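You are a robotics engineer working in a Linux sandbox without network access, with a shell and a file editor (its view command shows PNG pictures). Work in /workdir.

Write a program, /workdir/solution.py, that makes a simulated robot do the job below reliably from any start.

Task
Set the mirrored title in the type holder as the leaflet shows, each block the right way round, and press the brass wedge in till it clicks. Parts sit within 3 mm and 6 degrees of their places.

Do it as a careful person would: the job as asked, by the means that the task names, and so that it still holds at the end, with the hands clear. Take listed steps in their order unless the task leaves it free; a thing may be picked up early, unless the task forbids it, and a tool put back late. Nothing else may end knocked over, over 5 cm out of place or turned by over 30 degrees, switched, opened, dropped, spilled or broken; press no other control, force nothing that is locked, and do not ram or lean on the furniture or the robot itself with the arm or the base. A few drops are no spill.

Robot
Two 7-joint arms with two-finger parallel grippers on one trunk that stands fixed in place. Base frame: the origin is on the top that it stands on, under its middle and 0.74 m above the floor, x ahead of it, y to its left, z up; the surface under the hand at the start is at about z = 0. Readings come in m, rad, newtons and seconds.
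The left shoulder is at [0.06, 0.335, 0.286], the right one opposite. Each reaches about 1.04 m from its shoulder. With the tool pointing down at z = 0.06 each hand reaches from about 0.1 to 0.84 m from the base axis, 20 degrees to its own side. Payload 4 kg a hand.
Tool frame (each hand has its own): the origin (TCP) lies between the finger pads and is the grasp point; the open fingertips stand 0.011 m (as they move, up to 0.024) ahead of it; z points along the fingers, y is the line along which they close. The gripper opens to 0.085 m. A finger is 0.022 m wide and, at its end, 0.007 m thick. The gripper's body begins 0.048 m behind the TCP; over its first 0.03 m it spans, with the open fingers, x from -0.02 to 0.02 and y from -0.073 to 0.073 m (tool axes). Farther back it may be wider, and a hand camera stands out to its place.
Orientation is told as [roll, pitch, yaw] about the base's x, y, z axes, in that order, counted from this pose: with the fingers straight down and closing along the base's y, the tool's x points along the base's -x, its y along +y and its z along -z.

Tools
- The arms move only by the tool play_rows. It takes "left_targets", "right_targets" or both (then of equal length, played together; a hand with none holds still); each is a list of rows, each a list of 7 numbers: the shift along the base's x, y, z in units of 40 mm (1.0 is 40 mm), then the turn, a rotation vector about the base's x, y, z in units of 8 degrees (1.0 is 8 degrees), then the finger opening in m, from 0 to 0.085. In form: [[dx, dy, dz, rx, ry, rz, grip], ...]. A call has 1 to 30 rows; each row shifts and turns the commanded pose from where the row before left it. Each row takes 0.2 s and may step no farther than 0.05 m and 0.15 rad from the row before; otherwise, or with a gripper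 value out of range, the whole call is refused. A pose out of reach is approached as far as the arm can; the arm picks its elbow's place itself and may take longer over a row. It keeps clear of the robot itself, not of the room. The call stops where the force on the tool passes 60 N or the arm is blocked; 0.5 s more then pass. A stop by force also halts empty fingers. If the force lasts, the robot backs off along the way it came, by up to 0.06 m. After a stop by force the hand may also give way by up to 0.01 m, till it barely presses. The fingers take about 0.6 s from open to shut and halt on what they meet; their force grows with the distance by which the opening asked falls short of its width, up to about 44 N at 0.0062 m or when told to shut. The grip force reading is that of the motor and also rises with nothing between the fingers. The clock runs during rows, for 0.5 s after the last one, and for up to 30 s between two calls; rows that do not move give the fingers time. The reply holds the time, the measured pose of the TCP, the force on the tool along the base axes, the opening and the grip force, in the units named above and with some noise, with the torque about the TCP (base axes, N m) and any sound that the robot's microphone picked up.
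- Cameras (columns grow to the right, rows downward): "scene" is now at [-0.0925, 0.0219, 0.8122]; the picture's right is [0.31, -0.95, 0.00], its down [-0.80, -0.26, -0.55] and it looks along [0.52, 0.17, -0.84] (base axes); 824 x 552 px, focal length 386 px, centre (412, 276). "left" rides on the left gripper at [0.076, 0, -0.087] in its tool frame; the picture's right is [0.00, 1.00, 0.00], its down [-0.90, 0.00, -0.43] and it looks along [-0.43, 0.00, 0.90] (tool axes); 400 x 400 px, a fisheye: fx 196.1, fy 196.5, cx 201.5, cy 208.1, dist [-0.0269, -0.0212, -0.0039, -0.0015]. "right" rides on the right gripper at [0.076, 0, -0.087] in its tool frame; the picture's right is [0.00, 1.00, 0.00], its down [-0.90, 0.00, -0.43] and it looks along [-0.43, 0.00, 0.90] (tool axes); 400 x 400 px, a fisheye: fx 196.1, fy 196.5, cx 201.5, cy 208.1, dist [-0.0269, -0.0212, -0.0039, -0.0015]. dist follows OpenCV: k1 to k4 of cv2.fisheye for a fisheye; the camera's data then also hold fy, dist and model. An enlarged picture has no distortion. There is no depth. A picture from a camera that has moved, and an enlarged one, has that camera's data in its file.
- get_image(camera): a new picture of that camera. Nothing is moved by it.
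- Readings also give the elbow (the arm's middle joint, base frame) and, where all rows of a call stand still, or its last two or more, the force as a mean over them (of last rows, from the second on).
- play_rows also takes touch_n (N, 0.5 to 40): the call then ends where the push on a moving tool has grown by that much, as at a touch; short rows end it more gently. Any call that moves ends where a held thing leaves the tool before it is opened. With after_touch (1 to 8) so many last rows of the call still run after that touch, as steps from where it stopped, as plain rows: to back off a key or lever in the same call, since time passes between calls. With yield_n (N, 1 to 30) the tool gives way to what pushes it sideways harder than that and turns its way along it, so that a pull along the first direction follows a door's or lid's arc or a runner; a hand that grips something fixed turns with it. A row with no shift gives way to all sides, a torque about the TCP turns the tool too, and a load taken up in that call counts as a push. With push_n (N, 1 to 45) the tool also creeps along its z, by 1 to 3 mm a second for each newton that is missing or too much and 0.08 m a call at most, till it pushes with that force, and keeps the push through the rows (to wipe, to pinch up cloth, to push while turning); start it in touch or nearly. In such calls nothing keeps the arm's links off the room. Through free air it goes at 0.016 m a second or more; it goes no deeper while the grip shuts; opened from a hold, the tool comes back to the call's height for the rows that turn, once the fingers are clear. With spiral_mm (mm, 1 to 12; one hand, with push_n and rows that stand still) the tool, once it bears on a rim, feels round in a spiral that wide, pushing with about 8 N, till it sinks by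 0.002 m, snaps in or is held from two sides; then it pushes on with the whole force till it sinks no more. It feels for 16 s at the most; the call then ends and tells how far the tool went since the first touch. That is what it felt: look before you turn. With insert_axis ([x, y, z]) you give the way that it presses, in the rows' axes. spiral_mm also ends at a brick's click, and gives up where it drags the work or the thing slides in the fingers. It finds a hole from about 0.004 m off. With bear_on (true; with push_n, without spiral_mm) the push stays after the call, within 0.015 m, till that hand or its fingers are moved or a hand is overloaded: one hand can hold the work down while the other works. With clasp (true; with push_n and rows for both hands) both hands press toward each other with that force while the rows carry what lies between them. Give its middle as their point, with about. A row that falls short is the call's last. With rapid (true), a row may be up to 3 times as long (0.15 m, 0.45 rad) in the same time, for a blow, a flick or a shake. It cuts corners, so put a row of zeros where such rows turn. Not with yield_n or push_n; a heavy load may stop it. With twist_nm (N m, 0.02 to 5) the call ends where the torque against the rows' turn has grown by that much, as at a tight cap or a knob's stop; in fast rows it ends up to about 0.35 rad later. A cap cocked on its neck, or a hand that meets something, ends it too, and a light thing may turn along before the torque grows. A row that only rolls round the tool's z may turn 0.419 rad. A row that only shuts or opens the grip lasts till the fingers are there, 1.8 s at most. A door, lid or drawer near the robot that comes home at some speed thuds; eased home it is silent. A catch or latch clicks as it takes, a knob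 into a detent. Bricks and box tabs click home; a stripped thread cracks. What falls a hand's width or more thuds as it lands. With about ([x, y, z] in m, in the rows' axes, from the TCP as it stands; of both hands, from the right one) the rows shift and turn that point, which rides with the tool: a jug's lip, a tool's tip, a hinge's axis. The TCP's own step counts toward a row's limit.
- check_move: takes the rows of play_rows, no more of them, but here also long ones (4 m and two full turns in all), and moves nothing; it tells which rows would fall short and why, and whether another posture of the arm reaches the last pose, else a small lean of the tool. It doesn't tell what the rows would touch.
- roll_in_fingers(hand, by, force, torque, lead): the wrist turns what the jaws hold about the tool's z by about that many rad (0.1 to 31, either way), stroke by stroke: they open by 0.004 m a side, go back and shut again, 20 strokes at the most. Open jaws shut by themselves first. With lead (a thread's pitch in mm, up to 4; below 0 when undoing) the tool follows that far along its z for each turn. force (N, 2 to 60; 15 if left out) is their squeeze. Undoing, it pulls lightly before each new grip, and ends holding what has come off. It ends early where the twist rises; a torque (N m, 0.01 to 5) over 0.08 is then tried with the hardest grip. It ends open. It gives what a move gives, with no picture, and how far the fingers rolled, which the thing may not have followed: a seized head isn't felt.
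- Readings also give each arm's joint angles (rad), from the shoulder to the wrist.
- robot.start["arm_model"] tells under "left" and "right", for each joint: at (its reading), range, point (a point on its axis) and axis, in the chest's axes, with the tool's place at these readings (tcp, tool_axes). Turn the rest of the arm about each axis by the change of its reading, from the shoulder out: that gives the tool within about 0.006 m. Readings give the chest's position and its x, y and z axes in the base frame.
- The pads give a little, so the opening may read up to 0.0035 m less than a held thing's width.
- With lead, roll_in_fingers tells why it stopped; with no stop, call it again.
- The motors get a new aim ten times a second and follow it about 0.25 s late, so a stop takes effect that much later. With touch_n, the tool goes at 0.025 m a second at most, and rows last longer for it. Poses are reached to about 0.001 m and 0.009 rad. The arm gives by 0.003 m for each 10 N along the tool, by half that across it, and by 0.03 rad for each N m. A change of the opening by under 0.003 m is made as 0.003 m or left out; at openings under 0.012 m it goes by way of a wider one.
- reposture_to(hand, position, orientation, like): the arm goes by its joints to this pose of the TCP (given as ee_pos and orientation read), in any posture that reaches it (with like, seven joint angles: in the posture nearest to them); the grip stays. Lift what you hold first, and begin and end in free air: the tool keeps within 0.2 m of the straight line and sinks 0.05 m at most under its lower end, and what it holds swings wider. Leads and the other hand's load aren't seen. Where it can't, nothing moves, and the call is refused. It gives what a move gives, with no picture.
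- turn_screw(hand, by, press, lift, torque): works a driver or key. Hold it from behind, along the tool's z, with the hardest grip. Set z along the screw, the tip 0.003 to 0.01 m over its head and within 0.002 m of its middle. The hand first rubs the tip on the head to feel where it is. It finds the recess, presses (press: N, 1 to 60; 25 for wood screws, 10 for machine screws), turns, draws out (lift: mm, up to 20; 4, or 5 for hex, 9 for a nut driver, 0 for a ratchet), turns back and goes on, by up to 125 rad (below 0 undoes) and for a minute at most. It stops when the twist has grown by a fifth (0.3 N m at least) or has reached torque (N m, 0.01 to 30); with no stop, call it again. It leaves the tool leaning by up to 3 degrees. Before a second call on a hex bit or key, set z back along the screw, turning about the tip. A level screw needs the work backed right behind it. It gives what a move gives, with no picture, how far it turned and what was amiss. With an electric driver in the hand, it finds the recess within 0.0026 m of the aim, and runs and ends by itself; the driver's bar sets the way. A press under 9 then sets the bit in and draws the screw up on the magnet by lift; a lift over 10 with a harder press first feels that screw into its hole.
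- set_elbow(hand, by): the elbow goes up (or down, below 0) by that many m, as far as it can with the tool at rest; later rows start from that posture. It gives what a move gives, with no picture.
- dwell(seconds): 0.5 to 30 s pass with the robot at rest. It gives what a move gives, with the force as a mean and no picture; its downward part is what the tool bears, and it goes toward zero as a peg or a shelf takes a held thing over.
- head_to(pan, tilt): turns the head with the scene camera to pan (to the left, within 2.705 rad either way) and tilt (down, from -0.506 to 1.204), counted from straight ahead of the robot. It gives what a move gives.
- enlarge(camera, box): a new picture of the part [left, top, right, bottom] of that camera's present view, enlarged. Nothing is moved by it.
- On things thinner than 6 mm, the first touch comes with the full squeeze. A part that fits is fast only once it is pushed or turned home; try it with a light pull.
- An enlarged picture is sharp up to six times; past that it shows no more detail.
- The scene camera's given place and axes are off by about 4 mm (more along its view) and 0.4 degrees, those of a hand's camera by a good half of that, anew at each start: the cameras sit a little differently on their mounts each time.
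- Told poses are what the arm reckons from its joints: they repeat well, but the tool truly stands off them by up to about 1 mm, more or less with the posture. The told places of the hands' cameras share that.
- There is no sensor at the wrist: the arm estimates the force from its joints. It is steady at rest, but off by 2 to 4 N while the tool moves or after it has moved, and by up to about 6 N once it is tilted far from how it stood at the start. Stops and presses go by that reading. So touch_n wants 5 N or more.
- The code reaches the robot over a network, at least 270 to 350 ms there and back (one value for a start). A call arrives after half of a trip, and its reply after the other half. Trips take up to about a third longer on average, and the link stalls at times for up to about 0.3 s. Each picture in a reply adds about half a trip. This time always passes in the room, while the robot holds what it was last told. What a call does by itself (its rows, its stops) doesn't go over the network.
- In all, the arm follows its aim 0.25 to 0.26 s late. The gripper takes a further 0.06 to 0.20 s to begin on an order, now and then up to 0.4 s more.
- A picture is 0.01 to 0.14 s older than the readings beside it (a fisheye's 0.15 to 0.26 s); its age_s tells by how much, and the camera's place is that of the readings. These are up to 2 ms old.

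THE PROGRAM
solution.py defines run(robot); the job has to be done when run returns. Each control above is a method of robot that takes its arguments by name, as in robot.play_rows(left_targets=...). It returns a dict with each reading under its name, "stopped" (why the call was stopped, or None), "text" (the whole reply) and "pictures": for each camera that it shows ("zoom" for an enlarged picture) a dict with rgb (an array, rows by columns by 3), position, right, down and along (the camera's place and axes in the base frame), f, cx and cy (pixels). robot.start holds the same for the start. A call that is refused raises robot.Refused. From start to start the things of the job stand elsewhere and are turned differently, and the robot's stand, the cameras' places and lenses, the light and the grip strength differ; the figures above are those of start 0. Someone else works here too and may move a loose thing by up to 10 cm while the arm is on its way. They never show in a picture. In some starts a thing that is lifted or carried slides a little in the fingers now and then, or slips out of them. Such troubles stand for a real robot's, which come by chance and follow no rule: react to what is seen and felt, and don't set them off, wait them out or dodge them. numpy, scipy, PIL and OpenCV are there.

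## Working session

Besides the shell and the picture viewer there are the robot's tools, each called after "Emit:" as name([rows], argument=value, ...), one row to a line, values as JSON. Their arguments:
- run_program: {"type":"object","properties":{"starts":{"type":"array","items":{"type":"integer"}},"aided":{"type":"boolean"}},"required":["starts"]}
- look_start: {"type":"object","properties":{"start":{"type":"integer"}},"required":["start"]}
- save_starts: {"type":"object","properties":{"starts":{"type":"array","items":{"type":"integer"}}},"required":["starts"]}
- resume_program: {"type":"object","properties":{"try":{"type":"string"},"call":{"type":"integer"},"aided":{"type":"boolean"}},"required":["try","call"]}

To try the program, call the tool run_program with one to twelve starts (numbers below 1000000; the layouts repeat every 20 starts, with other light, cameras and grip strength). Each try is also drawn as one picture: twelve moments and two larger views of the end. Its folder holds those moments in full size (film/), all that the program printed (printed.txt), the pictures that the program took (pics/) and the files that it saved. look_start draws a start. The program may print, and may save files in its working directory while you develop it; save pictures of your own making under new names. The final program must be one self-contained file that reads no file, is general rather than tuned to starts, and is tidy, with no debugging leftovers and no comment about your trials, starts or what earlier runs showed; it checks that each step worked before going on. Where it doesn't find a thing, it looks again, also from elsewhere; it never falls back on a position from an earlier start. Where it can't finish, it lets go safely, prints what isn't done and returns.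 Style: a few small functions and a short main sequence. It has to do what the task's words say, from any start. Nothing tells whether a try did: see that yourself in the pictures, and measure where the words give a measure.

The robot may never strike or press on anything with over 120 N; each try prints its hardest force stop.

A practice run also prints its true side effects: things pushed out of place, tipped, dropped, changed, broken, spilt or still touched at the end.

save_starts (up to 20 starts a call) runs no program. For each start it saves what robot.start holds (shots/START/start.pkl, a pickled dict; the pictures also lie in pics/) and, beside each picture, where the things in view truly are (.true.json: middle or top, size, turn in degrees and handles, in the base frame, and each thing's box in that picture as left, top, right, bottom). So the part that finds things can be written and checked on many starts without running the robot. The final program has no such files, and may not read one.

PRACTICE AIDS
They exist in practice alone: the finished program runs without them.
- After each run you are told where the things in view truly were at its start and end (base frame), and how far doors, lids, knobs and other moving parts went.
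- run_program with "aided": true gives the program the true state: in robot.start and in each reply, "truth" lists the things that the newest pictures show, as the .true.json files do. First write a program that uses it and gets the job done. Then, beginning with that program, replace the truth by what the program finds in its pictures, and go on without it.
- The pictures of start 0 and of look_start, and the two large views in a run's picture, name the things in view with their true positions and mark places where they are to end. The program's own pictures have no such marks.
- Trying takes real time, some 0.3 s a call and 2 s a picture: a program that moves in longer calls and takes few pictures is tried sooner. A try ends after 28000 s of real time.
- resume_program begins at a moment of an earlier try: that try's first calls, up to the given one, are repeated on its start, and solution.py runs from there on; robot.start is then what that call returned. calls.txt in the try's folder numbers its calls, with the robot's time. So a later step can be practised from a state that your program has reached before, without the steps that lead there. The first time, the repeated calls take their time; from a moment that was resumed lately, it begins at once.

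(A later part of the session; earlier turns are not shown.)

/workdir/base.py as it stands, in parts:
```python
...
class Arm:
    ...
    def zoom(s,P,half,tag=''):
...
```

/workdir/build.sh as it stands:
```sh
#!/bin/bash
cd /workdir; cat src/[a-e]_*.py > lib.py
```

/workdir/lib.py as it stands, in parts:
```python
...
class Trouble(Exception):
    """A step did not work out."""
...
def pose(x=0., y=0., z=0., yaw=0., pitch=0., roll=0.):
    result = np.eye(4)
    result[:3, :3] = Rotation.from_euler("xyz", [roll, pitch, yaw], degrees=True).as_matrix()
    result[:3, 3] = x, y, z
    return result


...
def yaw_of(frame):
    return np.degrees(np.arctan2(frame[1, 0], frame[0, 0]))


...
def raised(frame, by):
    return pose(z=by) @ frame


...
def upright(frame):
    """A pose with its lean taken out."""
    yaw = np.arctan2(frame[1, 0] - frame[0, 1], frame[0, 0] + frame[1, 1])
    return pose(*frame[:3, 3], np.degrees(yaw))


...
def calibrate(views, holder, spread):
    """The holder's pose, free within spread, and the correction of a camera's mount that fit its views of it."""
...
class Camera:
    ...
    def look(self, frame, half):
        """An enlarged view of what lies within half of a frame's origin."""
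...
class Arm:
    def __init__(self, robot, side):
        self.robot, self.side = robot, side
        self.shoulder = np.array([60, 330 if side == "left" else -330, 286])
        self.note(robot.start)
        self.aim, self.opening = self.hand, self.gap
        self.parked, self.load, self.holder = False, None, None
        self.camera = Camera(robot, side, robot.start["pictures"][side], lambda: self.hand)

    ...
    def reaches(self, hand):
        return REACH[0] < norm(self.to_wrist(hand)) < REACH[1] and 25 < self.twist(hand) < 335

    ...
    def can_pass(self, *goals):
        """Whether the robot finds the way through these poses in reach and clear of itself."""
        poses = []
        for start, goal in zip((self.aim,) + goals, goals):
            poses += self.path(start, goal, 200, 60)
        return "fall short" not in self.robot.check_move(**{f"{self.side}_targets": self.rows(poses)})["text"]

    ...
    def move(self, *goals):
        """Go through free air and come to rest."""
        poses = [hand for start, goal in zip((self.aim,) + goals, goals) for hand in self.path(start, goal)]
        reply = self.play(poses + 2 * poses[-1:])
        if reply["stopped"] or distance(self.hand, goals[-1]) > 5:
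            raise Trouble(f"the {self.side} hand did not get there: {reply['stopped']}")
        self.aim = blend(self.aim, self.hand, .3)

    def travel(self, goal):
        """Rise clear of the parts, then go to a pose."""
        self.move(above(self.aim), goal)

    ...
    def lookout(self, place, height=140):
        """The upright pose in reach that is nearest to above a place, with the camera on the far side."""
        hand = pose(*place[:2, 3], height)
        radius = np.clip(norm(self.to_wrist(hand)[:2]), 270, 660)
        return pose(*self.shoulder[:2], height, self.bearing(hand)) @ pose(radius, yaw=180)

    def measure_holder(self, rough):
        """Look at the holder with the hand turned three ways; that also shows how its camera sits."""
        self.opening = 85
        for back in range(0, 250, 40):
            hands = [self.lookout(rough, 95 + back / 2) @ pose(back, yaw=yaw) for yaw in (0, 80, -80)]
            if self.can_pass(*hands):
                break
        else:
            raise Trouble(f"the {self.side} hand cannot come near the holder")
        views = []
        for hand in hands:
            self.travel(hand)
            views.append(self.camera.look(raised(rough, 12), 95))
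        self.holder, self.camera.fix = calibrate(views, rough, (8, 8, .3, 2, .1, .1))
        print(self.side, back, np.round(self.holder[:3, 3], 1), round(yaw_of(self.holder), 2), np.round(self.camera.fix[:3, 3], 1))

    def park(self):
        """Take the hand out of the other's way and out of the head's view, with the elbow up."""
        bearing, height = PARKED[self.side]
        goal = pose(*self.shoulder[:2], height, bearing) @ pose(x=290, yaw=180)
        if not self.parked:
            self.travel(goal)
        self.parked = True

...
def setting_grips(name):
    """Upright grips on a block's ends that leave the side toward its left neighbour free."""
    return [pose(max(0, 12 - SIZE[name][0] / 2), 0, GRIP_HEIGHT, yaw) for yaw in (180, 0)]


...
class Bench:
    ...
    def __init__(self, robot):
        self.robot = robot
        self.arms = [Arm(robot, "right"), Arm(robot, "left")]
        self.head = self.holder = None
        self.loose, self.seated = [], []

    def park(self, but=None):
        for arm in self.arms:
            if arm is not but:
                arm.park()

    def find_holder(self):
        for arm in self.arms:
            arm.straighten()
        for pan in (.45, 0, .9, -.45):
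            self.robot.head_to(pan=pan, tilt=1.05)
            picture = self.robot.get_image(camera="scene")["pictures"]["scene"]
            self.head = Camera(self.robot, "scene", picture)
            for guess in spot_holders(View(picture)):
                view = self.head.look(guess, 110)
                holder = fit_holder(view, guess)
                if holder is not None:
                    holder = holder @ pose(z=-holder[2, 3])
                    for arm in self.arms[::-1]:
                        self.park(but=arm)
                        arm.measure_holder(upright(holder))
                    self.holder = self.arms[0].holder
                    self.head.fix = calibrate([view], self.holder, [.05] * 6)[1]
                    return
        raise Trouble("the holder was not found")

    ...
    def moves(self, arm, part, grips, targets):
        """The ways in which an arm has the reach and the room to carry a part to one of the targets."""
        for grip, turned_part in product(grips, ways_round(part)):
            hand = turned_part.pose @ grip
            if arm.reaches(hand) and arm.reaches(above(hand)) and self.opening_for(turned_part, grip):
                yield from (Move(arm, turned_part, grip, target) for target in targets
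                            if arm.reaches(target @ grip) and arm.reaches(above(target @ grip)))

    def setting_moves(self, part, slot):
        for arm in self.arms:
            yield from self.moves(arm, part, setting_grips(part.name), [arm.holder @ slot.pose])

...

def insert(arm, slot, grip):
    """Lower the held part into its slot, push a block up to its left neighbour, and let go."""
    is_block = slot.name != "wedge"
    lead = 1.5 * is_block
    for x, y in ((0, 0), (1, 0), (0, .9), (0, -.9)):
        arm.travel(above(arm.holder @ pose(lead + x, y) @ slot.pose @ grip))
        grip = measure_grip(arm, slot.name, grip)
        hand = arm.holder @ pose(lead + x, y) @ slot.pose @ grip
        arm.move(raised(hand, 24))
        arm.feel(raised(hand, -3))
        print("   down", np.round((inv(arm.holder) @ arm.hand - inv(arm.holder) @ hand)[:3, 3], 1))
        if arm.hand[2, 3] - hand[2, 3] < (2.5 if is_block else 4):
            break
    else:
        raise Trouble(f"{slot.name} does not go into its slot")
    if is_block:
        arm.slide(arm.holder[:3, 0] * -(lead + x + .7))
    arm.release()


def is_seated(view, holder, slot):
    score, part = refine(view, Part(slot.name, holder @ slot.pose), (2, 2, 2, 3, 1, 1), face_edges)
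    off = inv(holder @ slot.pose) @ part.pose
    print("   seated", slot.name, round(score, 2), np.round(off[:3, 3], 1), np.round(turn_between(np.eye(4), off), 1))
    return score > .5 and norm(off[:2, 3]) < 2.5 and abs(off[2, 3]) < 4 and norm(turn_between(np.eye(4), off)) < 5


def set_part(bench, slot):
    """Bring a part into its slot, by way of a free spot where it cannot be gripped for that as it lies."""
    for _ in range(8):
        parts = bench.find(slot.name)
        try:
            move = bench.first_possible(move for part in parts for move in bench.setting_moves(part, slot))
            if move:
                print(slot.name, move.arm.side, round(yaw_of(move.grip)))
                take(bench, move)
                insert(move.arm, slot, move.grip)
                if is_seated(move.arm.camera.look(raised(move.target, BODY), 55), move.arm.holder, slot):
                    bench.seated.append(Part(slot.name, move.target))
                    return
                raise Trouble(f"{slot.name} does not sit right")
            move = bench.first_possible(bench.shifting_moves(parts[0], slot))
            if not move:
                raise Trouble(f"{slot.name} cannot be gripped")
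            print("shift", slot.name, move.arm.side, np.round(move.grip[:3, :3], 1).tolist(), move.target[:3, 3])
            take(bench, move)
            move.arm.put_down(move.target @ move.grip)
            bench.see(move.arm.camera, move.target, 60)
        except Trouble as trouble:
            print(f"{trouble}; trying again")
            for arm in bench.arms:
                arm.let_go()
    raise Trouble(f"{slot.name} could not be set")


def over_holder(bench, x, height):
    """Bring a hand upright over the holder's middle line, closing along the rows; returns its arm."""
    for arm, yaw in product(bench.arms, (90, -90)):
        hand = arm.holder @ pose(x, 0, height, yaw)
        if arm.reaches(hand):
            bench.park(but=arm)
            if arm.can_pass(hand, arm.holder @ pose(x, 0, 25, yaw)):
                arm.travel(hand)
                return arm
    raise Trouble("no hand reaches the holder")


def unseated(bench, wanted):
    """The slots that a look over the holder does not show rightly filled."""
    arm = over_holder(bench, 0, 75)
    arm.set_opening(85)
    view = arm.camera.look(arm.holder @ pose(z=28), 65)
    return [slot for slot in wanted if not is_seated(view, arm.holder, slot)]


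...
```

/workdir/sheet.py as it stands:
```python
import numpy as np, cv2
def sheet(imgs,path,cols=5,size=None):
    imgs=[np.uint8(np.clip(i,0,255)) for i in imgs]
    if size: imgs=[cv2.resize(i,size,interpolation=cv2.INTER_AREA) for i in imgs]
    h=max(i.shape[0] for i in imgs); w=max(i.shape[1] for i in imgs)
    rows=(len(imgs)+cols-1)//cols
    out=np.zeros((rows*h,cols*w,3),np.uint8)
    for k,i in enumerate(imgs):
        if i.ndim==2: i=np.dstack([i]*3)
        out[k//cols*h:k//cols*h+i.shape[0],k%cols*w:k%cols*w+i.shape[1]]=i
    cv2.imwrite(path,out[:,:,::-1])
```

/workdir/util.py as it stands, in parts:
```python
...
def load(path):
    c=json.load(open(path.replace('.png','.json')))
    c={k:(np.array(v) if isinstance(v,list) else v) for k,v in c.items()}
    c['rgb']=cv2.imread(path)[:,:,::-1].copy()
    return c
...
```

```bash
cd /workdir && python - <<'EOF'
import re
p='src/c_arm.py'; s=open(p).read()
old=s[s.index("    def measure_holder"):s.index("    def park(self)")]
new='''    def measure_holder(self, rough):
        """The holder's pose from three views, which also show how the camera sits; None if it is out of reach."""
        self.opening = 85
        hands = [self.lookout(rough, 95) @ pose(yaw=yaw) for yaw in (0, 80, -80)]
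        if not self.can_pass(*hands):
            return None
        views = []
        for hand in hands:
            self.travel(hand)
            views.append(self.camera.look(raised(rough, 12), 95))
        holder, self.camera.fix = calibrate(views, rough, (8, 8, .3, 2, .1, .1))
        print(self.side, np.round(holder[:3, 3], 1), round(yaw_of(holder), 2), np.round(self.camera.fix[:3, 3], 1))
        return holder

'''
s=s.replace(old,new).replace("self.parked, self.load, self.holder = False, None, None","self.parked, self.load = False, None")
open(p,'w').write(s)
p='src/e_job.py'; s=open(p).read()
old=s[s.index("                if holder is not None:\n"):s.index("        raise Trouble(\"the holder was not found\")")]
new='''                for arm in self.arms if holder is not None else ():
                    self.park(but=arm)
                    self.setter, self.holder = arm, arm.measure_holder(upright(raised(holder, -holder[2, 3])))
                    if self.holder is not None:
                        self.head.fix = calibrate([view], self.holder, [.05] * 6)[1]
                        return
'''
s=s.replace(old,new).replace("self.head = self.holder = None","self.head = self.holder = self.setter = None")
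s=s.replace('''        for arm in self.arms:
            yield from self.moves(arm, part, setting_grips(part.name), [arm.holder @ slot.pose])
''','''        return self.moves(self.setter, part, setting_grips(part.name), [self.holder @ slot.pose])
''')
s=s.replace('def insert(arm, slot, grip):','def insert(arm, holder, slot, grip):').replace('insert(move.arm, slot, move.grip)','insert(move.arm, bench.holder, slot, move.grip)')
old=s[s.index("def over_holder"):s.index("def unseated")]
new='''def over_holder(bench, x, height):
    """Bring the setting hand upright over the holder's middle line, closing along the rows; returns its arm."""
    arm = bench.setter
    bench.park(but=arm)
    for yaw in (90, -90):
        hand = bench.holder @ pose(x, 0, height, yaw)
        if arm.reaches(hand) and arm.can_pass(hand):
            arm.travel(hand)
            return arm
    raise Trouble("the hand does not reach the holder")


'''
s=s.replace(old,new)
s=s.replace('move.arm.holder','bench.holder')
a=s.index('def insert'); b=s.index('def is_seated')
s=s[:a]+s[a:b].replace('arm.holder','holder')+s[b:]
s=s.replace('arm.holder','bench.holder')
open(p,'w').write(s)
EOF
grep -n "arm.holder" src/*.py; ./build.sh && cp lib.py solution.py && python -c "import solution"
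```

```text
(no output)
```

Emit:
run_program(starts=[5])

```text
start 5: the program crashed; ended at 174 s after 89 calls; force stops 0; side effects: none; picture: runs/009_start5/film.png
truly, at the start (base frame, m): type block middle [0.302, 0.081, 0.018], turned -26.0 degrees; type block middle [0.408, 0.079, 0.018], turned -114.0 degrees; type block middle [0.375, 0.157, 0.018], turned -129.0 degrees; type block middle [0.253, 0.104, 0.018], turned -129.0 degrees; type block middle [0.34, 0.111, 0.018], turned -123.0 degrees; type block middle [0.271, 0.28, 0.012], turned -94.0 degrees; type block middle [0.289, 0.15, 0.018], turned 54.0 degrees; type block middle [0.355, 0.026, 0.018], turned -126.0 degrees; type block middle [0.512, 0.159, 0.012], turned -114.0 degrees; locking wedge middle [0.271, 0.021, 0.017], turned -127.0 degrees; leaflet middle [0.582, -0.02, 0.133], turned -135.0 degrees; type board middle [0.327, 0.095, 0.005], turned -127.0 degrees; leaflet middle [0.278, -0.335, 0.133], turned -135.0 degrees
truly, at the end (base frame, m): type block middle [0.215, -0.05, 0.02], turned -135.0 degrees; type block middle [0.166, -0.099, 0.02], turned -135.0 degrees; type block middle [0.182, -0.083, 0.02], turned -135.0 degrees; type block middle [0.199, -0.066, 0.02], turned -135.0 degrees; type block middle [0.304, 0.083, 0.018], turned -125.0 degrees; type block middle [0.271, 0.28, 0.012], turned -94.0 degrees; type block middle [0.289, 0.15, 0.018], turned 54.0 degrees; type block middle [0.355, 0.026, 0.018], turned -126.0 degrees; type block middle [0.512, 0.159, 0.012], turned -114.0 degrees; locking wedge middle [0.271, 0.021, 0.017], turned -127.0 degrees; type board middle [0.327, 0.095, 0.005], turned -127.0 degrees; tie ribbon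 middle [0.048, -0.183, 0.001]; leaflet middle [0.582, -0.02, 0.133], turned -135.0 degrees; leaflet middle [0.278, -0.335, 0.133], turned -135.0 degrees
   grip Y 0.96 [ 1.4 -1.7 -0.9] [-0.2 -0.2  0.4]
   down [0.3 0.3 0.8]
   seated Y 0.99 [ 1.3  0.2 -0.6] [ 0.  -0.1 -0.4]
B right 0
   grip B 0.85 [ 0.7 -1.6 -0.6] [-0.2 -0.2  0.2]
   down [-0.3  0.3  1.6]
   seated B 0.93 [ 0.8 -0.2  0. ] [-0.  -0.1 -0.1]
A right 0
   grip A 0.94 [-0.6 -1.2 -0.7] [-0.1  0.6  0. ]
   down [-0.8  0.   0.8]
   seated A 0.92 [ 0.7 -0.  -0.6] [ 0.1 -0.1  0. ]
B right 0
   grip B 0.87 [ 1.  -1.5 -0.3] [-0.2  0.   0.3]
   down [ 0.2 -0.3  0.5]
   seated B 0.93 [0.3 0.3 0.3] [-0.1 -0.3  0.1]
heart right 0
the right hand did not get there: stopped in row 5 (right hand): the held thing left the tool; the commanded pose is now the measured one; trying again
Traceback (most recent call last):
  File "solution.py", line 835, in set_part
    insert(move.arm, bench.holder, slot, move.grip)
    ~~~~~~^^^^^^^^^^^^^^^^^^^^^^^^^^^^^^^^^^^^^^^^^
  File "solution.py", line 804, in insert
    arm.travel(above(holder @ pose(lead + x, y) @ slot.pose @ grip))
    ~~~~~~~~~~^^^^^^^^^^^^^^^^^^^^^^^^^^^^^^^^^^^^^^^^^^^^^^^^^^^^^^
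  File "solution.py", line 512, in travel
    self.move(above(self.aim), goal)
    ~~~~~~~~~^^^^^^^^^^^^^^^^^^^^^^^
  File "solution.py", line 507, in move
    raise Trouble(f"the {self.side} hand did not get there: {reply['stopped']}")
<run_path>.Trouble: the right hand did not get there: stopped in row 5 (right hand): the held thing left the tool; the commanded pose is now the measured one

During handling of the above exception, another exception occurred:

Traceback (most recent call last):
  File "solution.py", line 894, in run
    set_part(bench, slot)
    ~~~~~~~~^^^^^^^^^^^^^
  File "solution.py", line 850, in set_part
    arm.let_go()
    ~~~~~~~~~~^^
  File "solution.py", line 547, in let_go
    self.move(above(self.aim))
    ~~~~~~~~~^^^^^^^^^^^^^^^^^
  File "solution.py", line 505, in move
    reply = self.play(poses + 2 * poses[-1:])
  File "solution.py", line 494, in play
    reply = self.robot.play_rows(**{f"{self.side}_targets": self.rows(piece)}, **options)
Refused: 0.0853 is not a number from 0 to 0.085
```

View /workdir/runs/009_start5/film.png

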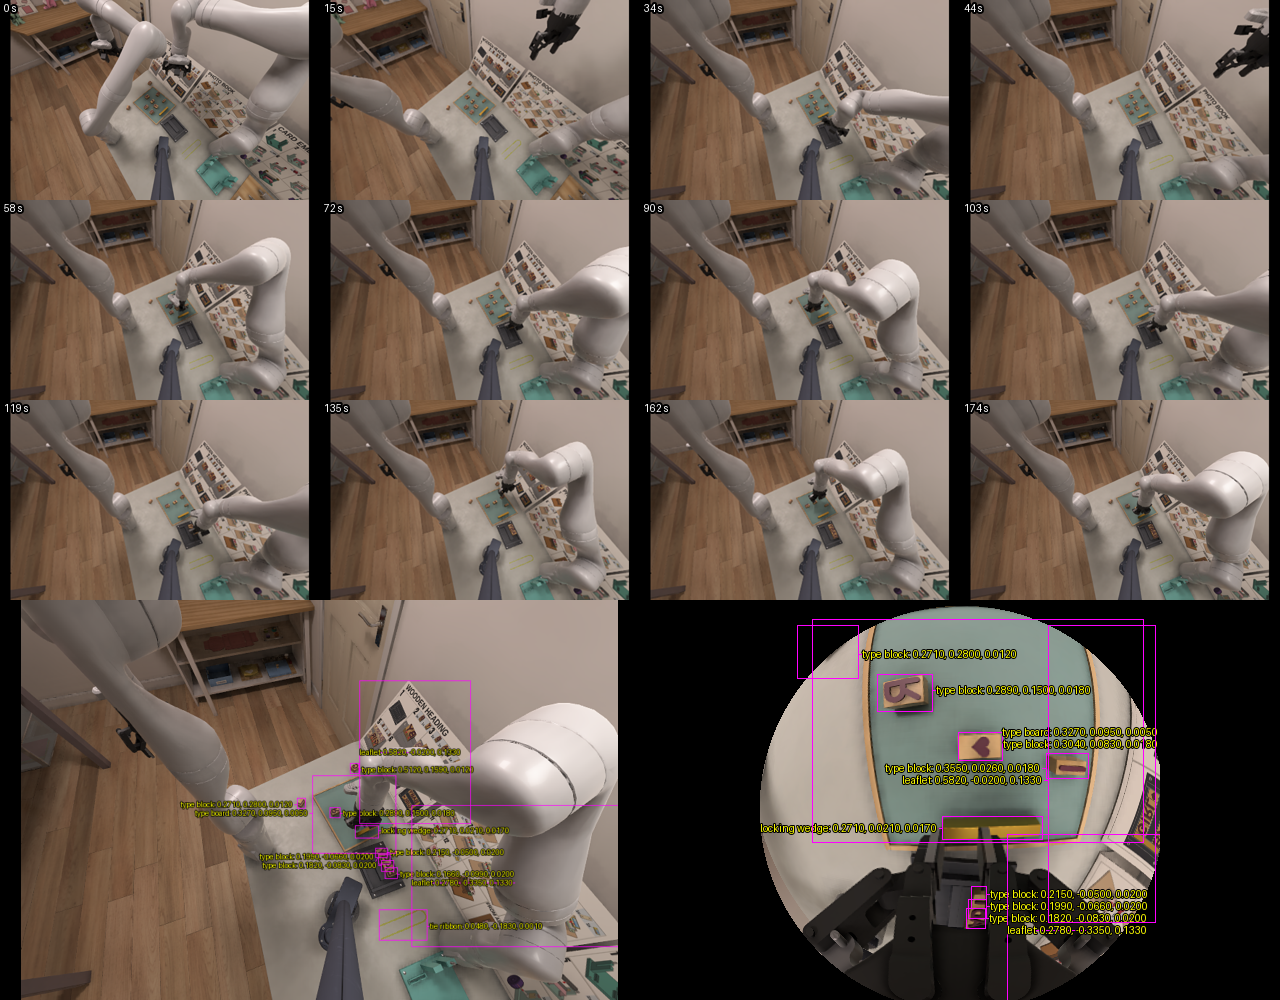

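```bash
cd /workdir && cat runs/009_start5/printed.txt | head -20; cat runs/009_start5/calls.txt | tail -32; ls runs/009_start5/pics | tail -20
```

```text
right [166.8 -61.6   0. ] -135.21 [ 0.5 -0.7  2.1]
Y right 0
   grip Y 0.96 [ 1.4 -1.7 -0.9] [-0.2 -0.2  0.4]
   down [0.3 0.3 0.8]
   seated Y 0.99 [ 1.3  0.2 -0.6] [ 0.  -0.1 -0.4]
B right 0
   grip B 0.85 [ 0.7 -1.6 -0.6] [-0.2 -0.2  0.2]
   down [-0.3  0.3  1.6]
   seated B 0.93 [ 0.8 -0.2  0. ] [-0.  -0.1 -0.1]
A right 0
   grip A 0.94 [-0.6 -1.2 -0.7] [-0.1  0.6  0. ]
   down [-0.8  0.   0.8]
   seated A 0.92 [ 0.7 -0.  -0.6] [ 0.1 -0.1  0. ]
B right 0
   grip B 0.87 [ 1.  -1.5 -0.3] [-0.2  0.   0.3]
   down [ 0.2 -0.3  0.5]
   seated B 0.93 [0.3 0.3 0.3] [-0.1 -0.3  0.1]
heart right 0
the right hand did not get there: stopped in row 5 (right hand): the held thing left the tool; the commanded pose is now the measured one; trying again
Traceback (most recent call last):
57 119.5 s play_rows
58 119.8 s enlarge
59 121.4 s play_rows
60 125.3 s play_rows
61 126.9 s play_rows
62 128.8 s play_rows
63 130.4 s play_rows
64 130.7 s enlarge
65 131.2 s check_move
66 134.8 s play_rows
67 135.2 s enlarge
68 137.1 s play_rows
69 139.4 s play_rows
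70 141.4 s play_rows
71 143.1 s play_rows
72 146.7 s play_rows
73 147.1 s enlarge
74 148.7 s play_rows
75 152.4 s play_rows
76 154.0 s play_rows
77 155.8 s play_rows
78 157.5 s play_rows
79 157.8 s enlarge
80 158.2 s check_move
81 161.9 s play_rows
82 162.2 s enlarge
83 164.4 s play_rows
84 166.6 s play_rows
85 168.7 s play_rows
86 170.3 s play_rows
87 172.1 s play_rows
88 173.5 s play_rows
048_zoom.json
048_zoom.png
056_zoom.json
056_zoom.png
064_zoom.json
064_zoom.png
067_zoom.json
067_zoom.png
075_zoom.json
075_zoom.png
082_zoom.json
082_zoom.png
086_zoom.json
086_zoom.png
093_zoom.json
093_zoom.png
100_zoom.json
100_zoom.png
104_zoom.json
104_zoom.png
```

```bash
cd /workdir && sed -i 's/self.aim, self.opening = self.hand, self.gap/self.aim, self.opening = self.hand, 85/' src/c_arm.py && ./build.sh && cp lib.py solution.py
```

```text
(no output)
```

Emit:
run_program(starts=[5,0])

```text
start 5: the program ran to its end; ended at 460 s after 233 calls; force stops 0; side effects: none; picture: runs/010_start5/film.png
truly, at the start (base frame, m): type block middle [0.302, 0.081, 0.018], turned -26.0 degrees; type block middle [0.408, 0.079, 0.018], turned -114.0 degrees; type block middle [0.375, 0.157, 0.018], turned -129.0 degrees; type block middle [0.253, 0.104, 0.018], turned -129.0 degrees; type block middle [0.34, 0.111, 0.018], turned -123.0 degrees; type block middle [0.271, 0.28, 0.012], turned -94.0 degrees; type block middle [0.289, 0.15, 0.018], turned 54.0 degrees; type block middle [0.355, 0.026, 0.018], turned -126.0 degrees; type block middle [0.512, 0.159, 0.012], turned -114.0 degrees; locking wedge middle [0.271, 0.021, 0.017], turned -127.0 degrees; leaflet middle [0.582, -0.02, 0.133], turned -135.0 degrees; type board middle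 [0.327, 0.095, 0.005], turned -127.0 degrees; leaflet middle [0.278, -0.335, 0.133], turned -135.0 degrees
truly, at the end (base frame, m): type block middle [0.215, -0.051, 0.02], turned -135.0 degrees; type block middle [0.166, -0.099, 0.02], turned -135.0 degrees; type block middle [0.183, -0.083, 0.02], turned -135.0 degrees; type block middle [0.199, -0.066, 0.02], turned -135.0 degrees; type block middle [0.178, -0.009, 0.02], turned -135.0 degrees; type block middle [0.166, -0.021, 0.02], turned -135.0 degrees; type block middle [0.152, -0.035, 0.02], turned -135.0 degrees; type block middle [0.141, -0.047, 0.02], turned 45.0 degrees; type block middle [0.127, -0.06, 0.02], turned -135.0 degrees; locking wedge middle [0.133, -0.093, 0.019], turned -135.0 degrees; leaflet middle [0.278, -0.335, 0.133], turned -135.0 degrees

B right 0
   grip B 0.87 [ 1.7 -1.5 -1.1] [ 0.1 -0.7 -0.2]
   down [-0.   0.2  1.2]
   seated B 0.95 [ 0.5 -0.5 -0.1] [-0.   0.1 -0.1]
A right 0
   grip A 0.96 [ 0.4 -1.4 -0.3] [-0.1 -0.2  0.1]
   down [-0.1 -0.1  0.7]
   seated A 0.92 [ 0.9  0.4 -0.7] [ 0.  -0.2  0. ]
B right 0
   grip B 0.87 [ 1.1 -1.9  1.4] [0.  0.7 0. ]
   down [-0.2  0.3  1.5]
   seated B 0.94 [ 0.  -0.1  0.5] [ 0.  -0.2  0.3]
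heart right 0
   grip heart 0.91 [ 0.7 -1.6 -1. ] [-0.3 -0.5  0.5]
   down [ 0.1 -0.5  1. ]
   seated heart 0.89 [ 0.6 -0.4 -0.3] [ 0.  0. -0.]
L right 0
   grip L 0.86 [ 0.9 -1.5 -2. ] [-0.1 -0.1  0.2]
   down [-0.7 -0.1  1.6]
   seated L 1.0 [ 0.9 -0.5 -0.7] [ 0.  -0.   0.1]
R right 180
   grip R 0.34 [-1.2 -1.6  1. ] [-0.   9.3 -0. ]
R has slid in the fingers; trying again
R right 180
   grip R 0.74 [-2.  -1.7 -0.1] [-0.  -0.4 -0.2]
   down [0.4 0.4 0.3]
   seated R 0.88 [-0.5  0.4 -0.4] [-0.1  0.1  0.1]
I right 180
   grip I 0.65 [-0.8 -0.5  1. ] [0.1 0.3 0.1]
   down [-1.1 -0.5 -0.8]
   seated I 1.0 [-0.2  0.1 -0.8] [-0.1  0.1 -2.1]
G right 0
   grip G 0.9 [-0.6 -1.8 -0.8] [ 0.2  0.2 -0.1]
   down [-0.9 -0.2 20.9]
   grip G 0.9 [ 0.   0.2 -0.3] [ 0.1 -0.  -0.1]
   down [-0.9 -0.1  0.9]
   seated G 0.96 [ 0.5 -0.1  0.1] [-0.  -0.2 -0.5]
   seated Y 0.82 [-0.4  1.3  0.2] [-0.  -0.   0.4]
   seated B 0.95 [-0.5  0.9 -0.8] [ 0.1 -0.   0.4]
   seated A 0.9 [-0.3  1.5 -0.8] [-0.3 -0.  -0.1]
   seated B 0.93 [ 0.1  1.3 -1.3] [ 0.1 -0.2  0.1]
   seated heart 0.78 [-0.5 -0.  -0.6] [-0.  -0.   0.2]
   seated L 0.96 [-0.5  0.2 -0.7] [ 0.1  0.1 -0.2]
   seated R 0.96 [-0.3  0.6 -0.5] [ 0.1  0.1 -0.2]
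   seated I 0.89 [-0.1  0.9  0. ] [-0.1  0.2 -0.6]
   seated G 0.93 [ 0.   0.4 -0.5] [ 0.2 -0.1  0.2]
wedge right 180
   grip wedge 0.83 [-0.5  0.7  0.3] [-0.  -0.1  0.1]
   down [0.2 0.  2.1]
   seated wedge 0.76 [ 0.  -0.2  1. ] [ 0.   0.2 -0.3]
press 29.100095999872 by as much as was asked; the commanded pose now lies on the row's line, as far along as the tool got
   seated Y 0.81 [-0.3  1.4  0.1] [-0.   0.   0.3]
   seated B 0.92 [-0.3  1.3 -1.4] [0.2 0.  0.2]
   seated A 0.87 [-0.1  1.5 -0.8] [-0.3  0.  -0.1]
   seated B 0.86 [ 0.5  1.6 -1.3] [-0.  -0.1  0.4]
   seated heart 0.81 [-0.3  0.  -0.9] [-0. -0.  0.]
   seated L 0.96 [-0.4  0.2 -1. ] [0.1 0.3 0.1]
   seated R 0.92 [-0.   0.5 -0.3] [ 0.   0.2 -0.4]
   seated I 0.88 [ 0.1  1.  -0.4] [-0.1  0.  -0. ]
   seated G 0.89 [ 0.3  0.4 -0.4] [ 0.3 -0.2  0.3]
   seated wedge 1.0 [-0.  -0.8  0.9] [-0.3  0.2 -0.4]
done

start 0: the program ran to its end; ended at 1030 s after 534 calls; force stops 0; side effects: none; picture: runs/010_start0/film.png
truly, at the start (base frame, m): type block middle [0.311, 0.137, 0.018], turned 61.0 degrees; type block middle [0.408, 0.153, 0.018], turned -106.0 degrees; type block middle [0.372, 0.236, 0.018], turned -124.0 degrees; type block middle [0.276, 0.182, 0.018], turned -138.0 degrees; type block middle [0.342, 0.186, 0.018], turned -118.0 degrees; type block middle [0.487, 0.279, 0.012], turned -104.0 degrees; type block middle [0.29, 0.236, 0.018], turned -128.0 degrees; type block middle [0.366, 0.103, 0.018], turned -121.0 degrees; type block middle [0.546, 0.24, 0.012], turned 86.0 degrees; locking wedge middle [0.282, 0.089, 0.017], turned -122.0 degrees; type board middle [0.331, 0.169, 0.005], turned -122.0 degrees; leaflet middle [0.618, 0.004, 0.133], turned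 -135.0 degrees; leaflet middle [0.314, -0.3, 0.133], turned -135.0 degrees; tie ribbon middle [0.084, -0.148, 0.001]
truly, at the end (base frame, m): type block middle [0.25, -0.015, 0.02], turned -135.0 degrees; type block middle [0.201, -0.064, 0.02], turned -135.0 degrees; type block middle [0.218, -0.047, 0.02], turned -135.0 degrees; type block middle [0.234, -0.031, 0.02], turned -135.0 degrees; type block middle [0.213, 0.026, 0.02], turned -135.0 degrees; type block middle [0.201, 0.014, 0.02], turned -135.0 degrees; type block middle [0.187, 0.0, 0.02], turned -135.0 degrees; type block middle [0.175, -0.011, 0.02], turned 45.0 degrees; type block middle [0.163, -0.024, 0.02], turned -135.0 degrees; locking wedge middle [0.281, 0.097, 0.017], turned -122.0 degrees; leaflet middle [0.314, -0.3, 0.133], turned -135.0 degrees
   1.2 -0.2]
   down [-0.2 -0.1 14.7]
   grip wedge 0.72 [-0.2 -0.4  0.4] [ 0.  -0.4 -0.1]
   down [-0.2  0.5 13.3]
   grip wedge 0.74 [0.3 0.1 0.6] [ 0.  -0.6 -0. ]
   down [-0.6  0.2 17.2]
wedge does not go into its slot; trying again
wedge right 180
   grip wedge 0.71 [-3.3 -0.  -0.8] [ 0.  -4.9 -0. ]
   down [-0.7  0.1 14.3]
   grip wedge 0.67 [-0.1 -0.2 -0.8] [ 0.  -0.   0.1]
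   down [-0.3  0.7 15.6]
   grip wedge 0.72 [-0.5 -0.  -0.3] [0.  0.3 0. ]
   down [-0.5 -0.  15. ]
   grip wedge 0.71 [-0.1 -0.4 -0.2] [-0.  -0.2  0.1]
   down [-0.8  0.2 15.2]
wedge does not go into its slot; trying again
wedge right 180
   grip wedge 0.72 [-2.9 -0.3  0.3] [ 0.  -7.6 -0. ]
   down [0.6 1.5 9.7]
   grip wedge 0.68 [-0.3  0.  -0.9] [ 0.   0.2 -0.1]
   down [ 0.2  0.3 14.9]
   grip wedge 0.69 [ 0.4 -0.5 -0.8] [ 0.   0.6 -0.1]
   down [ 0.6  0.6 11.5]
   grip wedge 0.75 [-0.5  0.6  0.3] [ 0.   0.1 -0.1]
   down [ 0.1  0.2 14.2]
wedge does not go into its slot; trying again
wedge right 180
   grip wedge 0.69 [-2.7 -0.1 -0.6] [ 0.  -6.5  0.1]
   down [-0.5  0.5 13.6]
   grip wedge 0.74 [-0.2 -0.1 -0.8] [-0.  -0.1  0.3]
   down [-0.3  0.2 14.6]
   grip wedge 0.78 [ 0.2 -0.  -0.1] [ 0.  -0.4  0.3]
   down [ 0.4  1.5 10.9]
   grip wedge 0.68 [-0.  -0.3 -0. ] [ 0.  -0.3  0.1]
   down [-0.4  0.3 14.7]
wedge does not go into its slot; trying again
wedge right 180
   grip wedge 0.76 [-4.  -0.2 -0.2] [-0.  -5.1  0.3]
   down [-0.5  0.2 14.2]
   grip wedge 0.82 [ 0.5  0.  -0.4] [-0.  -1.4  0.3]
   down [-0.2  0.1 14.8]
   grip wedge 0.69 [-0.7  0.  -0.9] [-0.   1.2  0. ]
   down [-0.7 -0.2 15.2]
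   grip wedge 0.75 [-0.2 -0.  -0. ] [-0.   0.4  0.1]
   down [-0.5  0.  14. ]
wedge does not go into its slot; trying again
wedge right 180
   grip wedge 0.74 [-3.4 -0.3  0.5] [ 0.  -7.5 -0. ]
   down [0.5 0.8 9.4]
   grip wedge 0.68 [-0.4 -0.2 -0.5] [ 0.  -0.  -0.1]
   down [ 0.7  1.3 10.2]
   grip wedge 0.78 [-0.6  0.2 -0.8] [ 0.   0.8 -0.3]
   down [ 0.3  1.2 10.4]
   grip wedge 0.78 [0.1 0.2 0.3] [ 0.  -0.1 -0.1]
   down [ 0.1 -0.2 14.9]
wedge does not go into its slot; trying again
wedge right 180
   grip wedge 0.67 [-4.5 -0.3  0.4] [ 0.  -6.6 -0. ]
   down [ 0.1 -0.1 14.7]
   grip wedge 0.75 [-0.   0.3 -0.2] [ 0.   0.3 -0.2]
   down [ 0.1 -0.1 14.6]
   grip wedge 0.76 [ 0.  -0.  -0.1] [ 0.  -0.3 -0.2]
   down [0.5 0.9 9.4]
   grip wedge 0.74 [0.2 0.1 0.3] [ 0.  -0.4 -0.1]
   down [-0.3  0.3 14.4]
wedge does not go into its slot; trying again
Not finished: wedge could not be set
```

```bash
cd /workdir && cat runs/010_start0/printed.txt | head -64; ls runs/010_start0/pics | grep png | tr '\n' ' '
```

```text
right [200.2 -23.2   0. ] -135.14 [-0.1 -2.8 -1.5]
shift Y right [[-1.0, -0.0, 0.0], [0.0, -1.0, 0.0], [0.0, 0.0, 1.0]] [327.46723135 -37.65044813   2.96915533]
Y right 0
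   grip Y 0.95 [-0.5  1.6 -1.6] [-0.  -0.3  0. ]
   down [ 1.  -0.1  1. ]
   seated Y 0.96 [ 1.2 -0.1 -0.4] [-0. -0. -0.]
B right 0
   grip B 0.83 [ 1.8  2.1 -0.8] [ 0.  -0.1  0. ]
   down [ 0.5 -0.5  1.3]
   seated B 0.95 [ 1.1  0.4 -0.2] [ 0.  -0.1 -0.2]
A right 0
   grip A 0.88 [ 0.7  1.7 -1. ] [-0.  -0.1 -0.1]
   down [ 0.2 -0.   1. ]
   seated A 0.9 [ 0.9 -0.3 -1.1] [ 0. -0. -0.]
B right 0
   grip B 0.82 [-0.2  1.3 -1.1] [ 0.1 -0.1 -0.1]
   down [0.4 0.1 1.5]
   seated B 0.91 [ 1.3 -0.   0.9] [-0.  -0.4  0.4]
heart right 0
   grip heart 0.81 [ 0.5  1.5 -0.3] [-0.   0.1  0. ]
   down [ 0.1 -0.1  0.7]
   seated heart 0.78 [ 0.7 -0.2 -0.5] [ 0.   0.1 -0.1]
shift L left [[-1.0, -0.0, 0.0], [0.0, -1.0, 0.0], [0.0, 0.0, 1.0]] [306.67821247 139.17663147   2.99390212]
L right 0
   grip L 0.87 [ 1.1  1.8 -0.8] [-0.   0.1  0.1]
   down [-0.2  0.4  2. ]
   seated L 0.96 [ 1.5 -0.1 -0.7] [ 0.  -0.  -0.2]
R right 0
   grip R 0.87 [ 0.6  1.6 -0.2] [-0.1  0.2  0.1]
   down [-0.2 -0.2  1.1]
   seated R 0.97 [ 1.1  0.4 -0.6] [-0.1 -0.1  0.3]
I right 180
   grip I 0.58 [3.2 0.1 2.9] [ 0.  -0.4  0. ]
   down [-0.8  1.3 -1.7]
   seated I 1.0 [ 1.4 -0.5 -1.6] [ 0.   0.  -0.1]
shift G left [[-1.0, -0.0, 0.0], [0.0, -1.0, 0.0], [0.0, 0.0, 1.0]] [306.67821247 139.17663147   2.99390212]
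the left hand did not get there: stopped in row 4 (left hand): the held thing left the tool; the commanded pose is now the measured one; trying again
shift G left [[-1.0, -0.0, 0.0], [0.0, -1.0, 0.0], [0.0, 0.0, 1.0]] [306.67821247 139.17663147   2.99390212]
the left hand did not get there: stopped in row 5 (left hand): the held thing left the tool; the commanded pose is now the measured one; trying again
shift G left [[-1.0, -0.0, 0.0], [0.0, -1.0, 0.0], [0.0, 0.0, 1.0]] [306.67821247 139.17663147   2.99390212]
G right 0
   grip G 0.86 [ 0.5  1.9 -1.3] [-0.  -0.1  0. ]
   down [ 0.1 -0.3 20.5]
   grip G 0.86 [-0.1 -0.3  0.1] [0.  0.1 0. ]
   down [0.  0.4 0.9]
   seated G 0.78 [ 0.5 -0.2 -0. ] [ 0.1 -0.2 -0.1]
   seated Y 0.81 [-0.9  0.7 -0.2] [-0.   0.   0.3]
   seated B 0.72 [-0.8  1.  -0.4] [ 0.1 -0.1  0.1]
   seated A 0.9 [-0.6  1.3 -1.7] [-0.2 -0.  -0.4]
   seated B 0.77 [ 0.7  1.2 -1.1] [ 0.  -0.   0.3]
   seated heart 0.7 [-0.7  0.2 -0.5] [-0. -0.  0.]
   seated L 0.93 [-0.9  0.3 -0.7] [ 0.   0.1 -0.1]
   seated R 0.92 [-0.7  0.6 -1. ] [-0.1  0.2 -0.2]
   seated I 1.0 [-0.4  0.2 -1.2] [-0.1 -0.2  0.1]
   seated G 0.87 [-0.3  0.2 -1.1] [ 0.2 -0.1 -0. ]
wedge right 180
   grip wedge 0.68 [-2.3 -0.2  0.2] [-0.  -7.9  0.1]
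   down [0.1 1.2 9.4]
   grip wedge 0.69 [ 0.1  0.4 -0.2] [ 0.  -0.1 -0. ]
   down [ 0.6  1.3 10.3]
   grip wedge 0.69 [-0.2 -0.3 -0.3] [-0.   0.4  0.2]
   down [0.1 0.7 9.9]
   grip wedge 0.68 [ 0.  -0.1 -0.3] [0.  0.2 0. ]
   down [ 0.1  0.  14.2]
000_left.png 000_right.png 000_scene.png 006_scene.png 007_zoom.png 011_zoom.png 013_zoom.png 016_zoom.png 019_zoom.png 020_zoom.png 021_zoom.png 022_zoom.png 024_zoom.png 025_zoom.png 026_zoom.png 030_zoom.png 042_zoom.png 046_zoom.png 053_zoom.png 061_zoom.png 065_zoom.png 072_zoom.png 080_zoom.png 083_zoom.png 091_zoom.png 098_zoom.png 101_zoom.png 109_zoom.png 116_zoom.png 119_zoom.png 126_zoom.png 133_zoom.png 135_zoom.png 139_zoom.png 149_zoom.png 156_zoom.png 162_zoom.png 169_zoom.png 172_zoom.png 179_zoom.png 186_zoom.png 189_zoom.png 196_zoom.png 202_zoom.png 205_zoom.png 208_zoom.png 218_zoom.png 219_zoom.png 220_zoom.png 221_zoom.png 222_zoom.png 223_zoom.png 224_zoom.png 228_zoom.png 239_zoom.png 240_zoom.png 241_zoom.png 242_zoom.png 243_zoom.png 244_zoom.png 245_zoom.png 248_zoom.png 258_zoom.png 264_zoom.png 270_zoom.png 274_zoom.png 281_zoom.png 285_zoom.png 288_zoom.png 295_zoom.png 299_zoom.png 303_zoom.png 308_zoom.png 319_zoom.png 320_zoom.png 321_zoom.png 323_zoom.png 324_zoom.png 325_zoom.png 328_zoom.png 334_zoom.png 338_zoom.png 343_zoom.png 347_zoom.png 359_zoom.png 360_zoom.png 361_zoom.png 362_zoom.png 363_zoom.png 364_zoom.png 367_zoom.png 373_zoom.png 377_zoom.png 382_zoom.png 386_zoom.png 397_zoom.png 398_zoom.png 400_zoom.png 401_zoom.png 402_zoom.png 403_zoom.png 406_zoom.png 412_zoom.png 416_zoom.png 420_zoom.png 425_zoom.png 436_zoom.png 437_zoom.png 438_zoom.png 439_zoom.png 440_zoom.png 441_zoom.png 445_zoom.png 451_zoom.png 455_zoom.png 459_zoom.png 463_zoom.png 475_zoom.png 476_zoom.png 477_zoom.png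 478_zoom.png 479_zoom.png 480_zoom.png 483_zoom.png 489_zoom.png 493_zoom.png 498_zoom.png 502_zoom.png 513_zoom.png 514_zoom.png 515_zoom.png 516_zoom.png 517_zoom.png 518_zoom.png 522_zoom.png 528_zoom.png 532_zoom.png 536_zoom.png 540_zoom.png 552_zoom.png 553_zoom.png 554_zoom.png 555_zoom.png 556_zoom.png 557_zoom.png 560_zoom.png 566_zoom.png 570_zoom.png 574_zoom.png 579_zoom.png 
```

View /workdir/runs/010_start0/film.png

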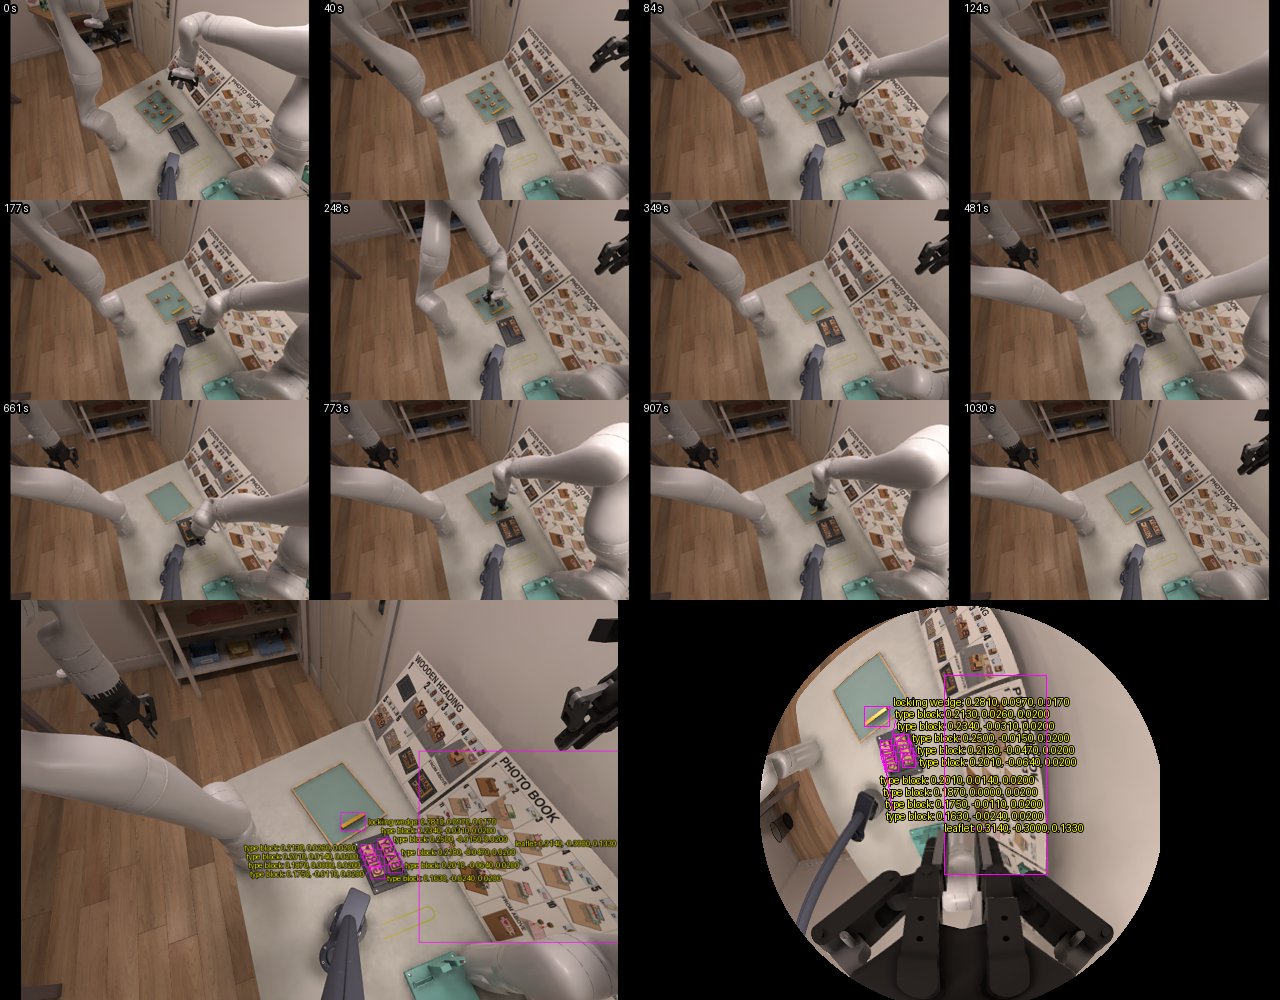

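```bash
cd /workdir && ls runs/010_start5/pics | grep png | tail -6; python - <<'EOF'
from dbg import *
fs=[f'runs/010_start0/pics/{n}_zoom.png' for n in (285,288,295,299,328,334)]
g=sorted(glob.glob('runs/010_start5/pics/*zoom.png'))[-5:-2]
sheet([util.load(f)['rgb'] for f in fs+g],'v/a.png',3,(480,480))
EOF
```

```text
242_zoom.png
246_zoom.png
250_zoom.png
256_zoom.png
261_zoom.png
272_zoom.png
```

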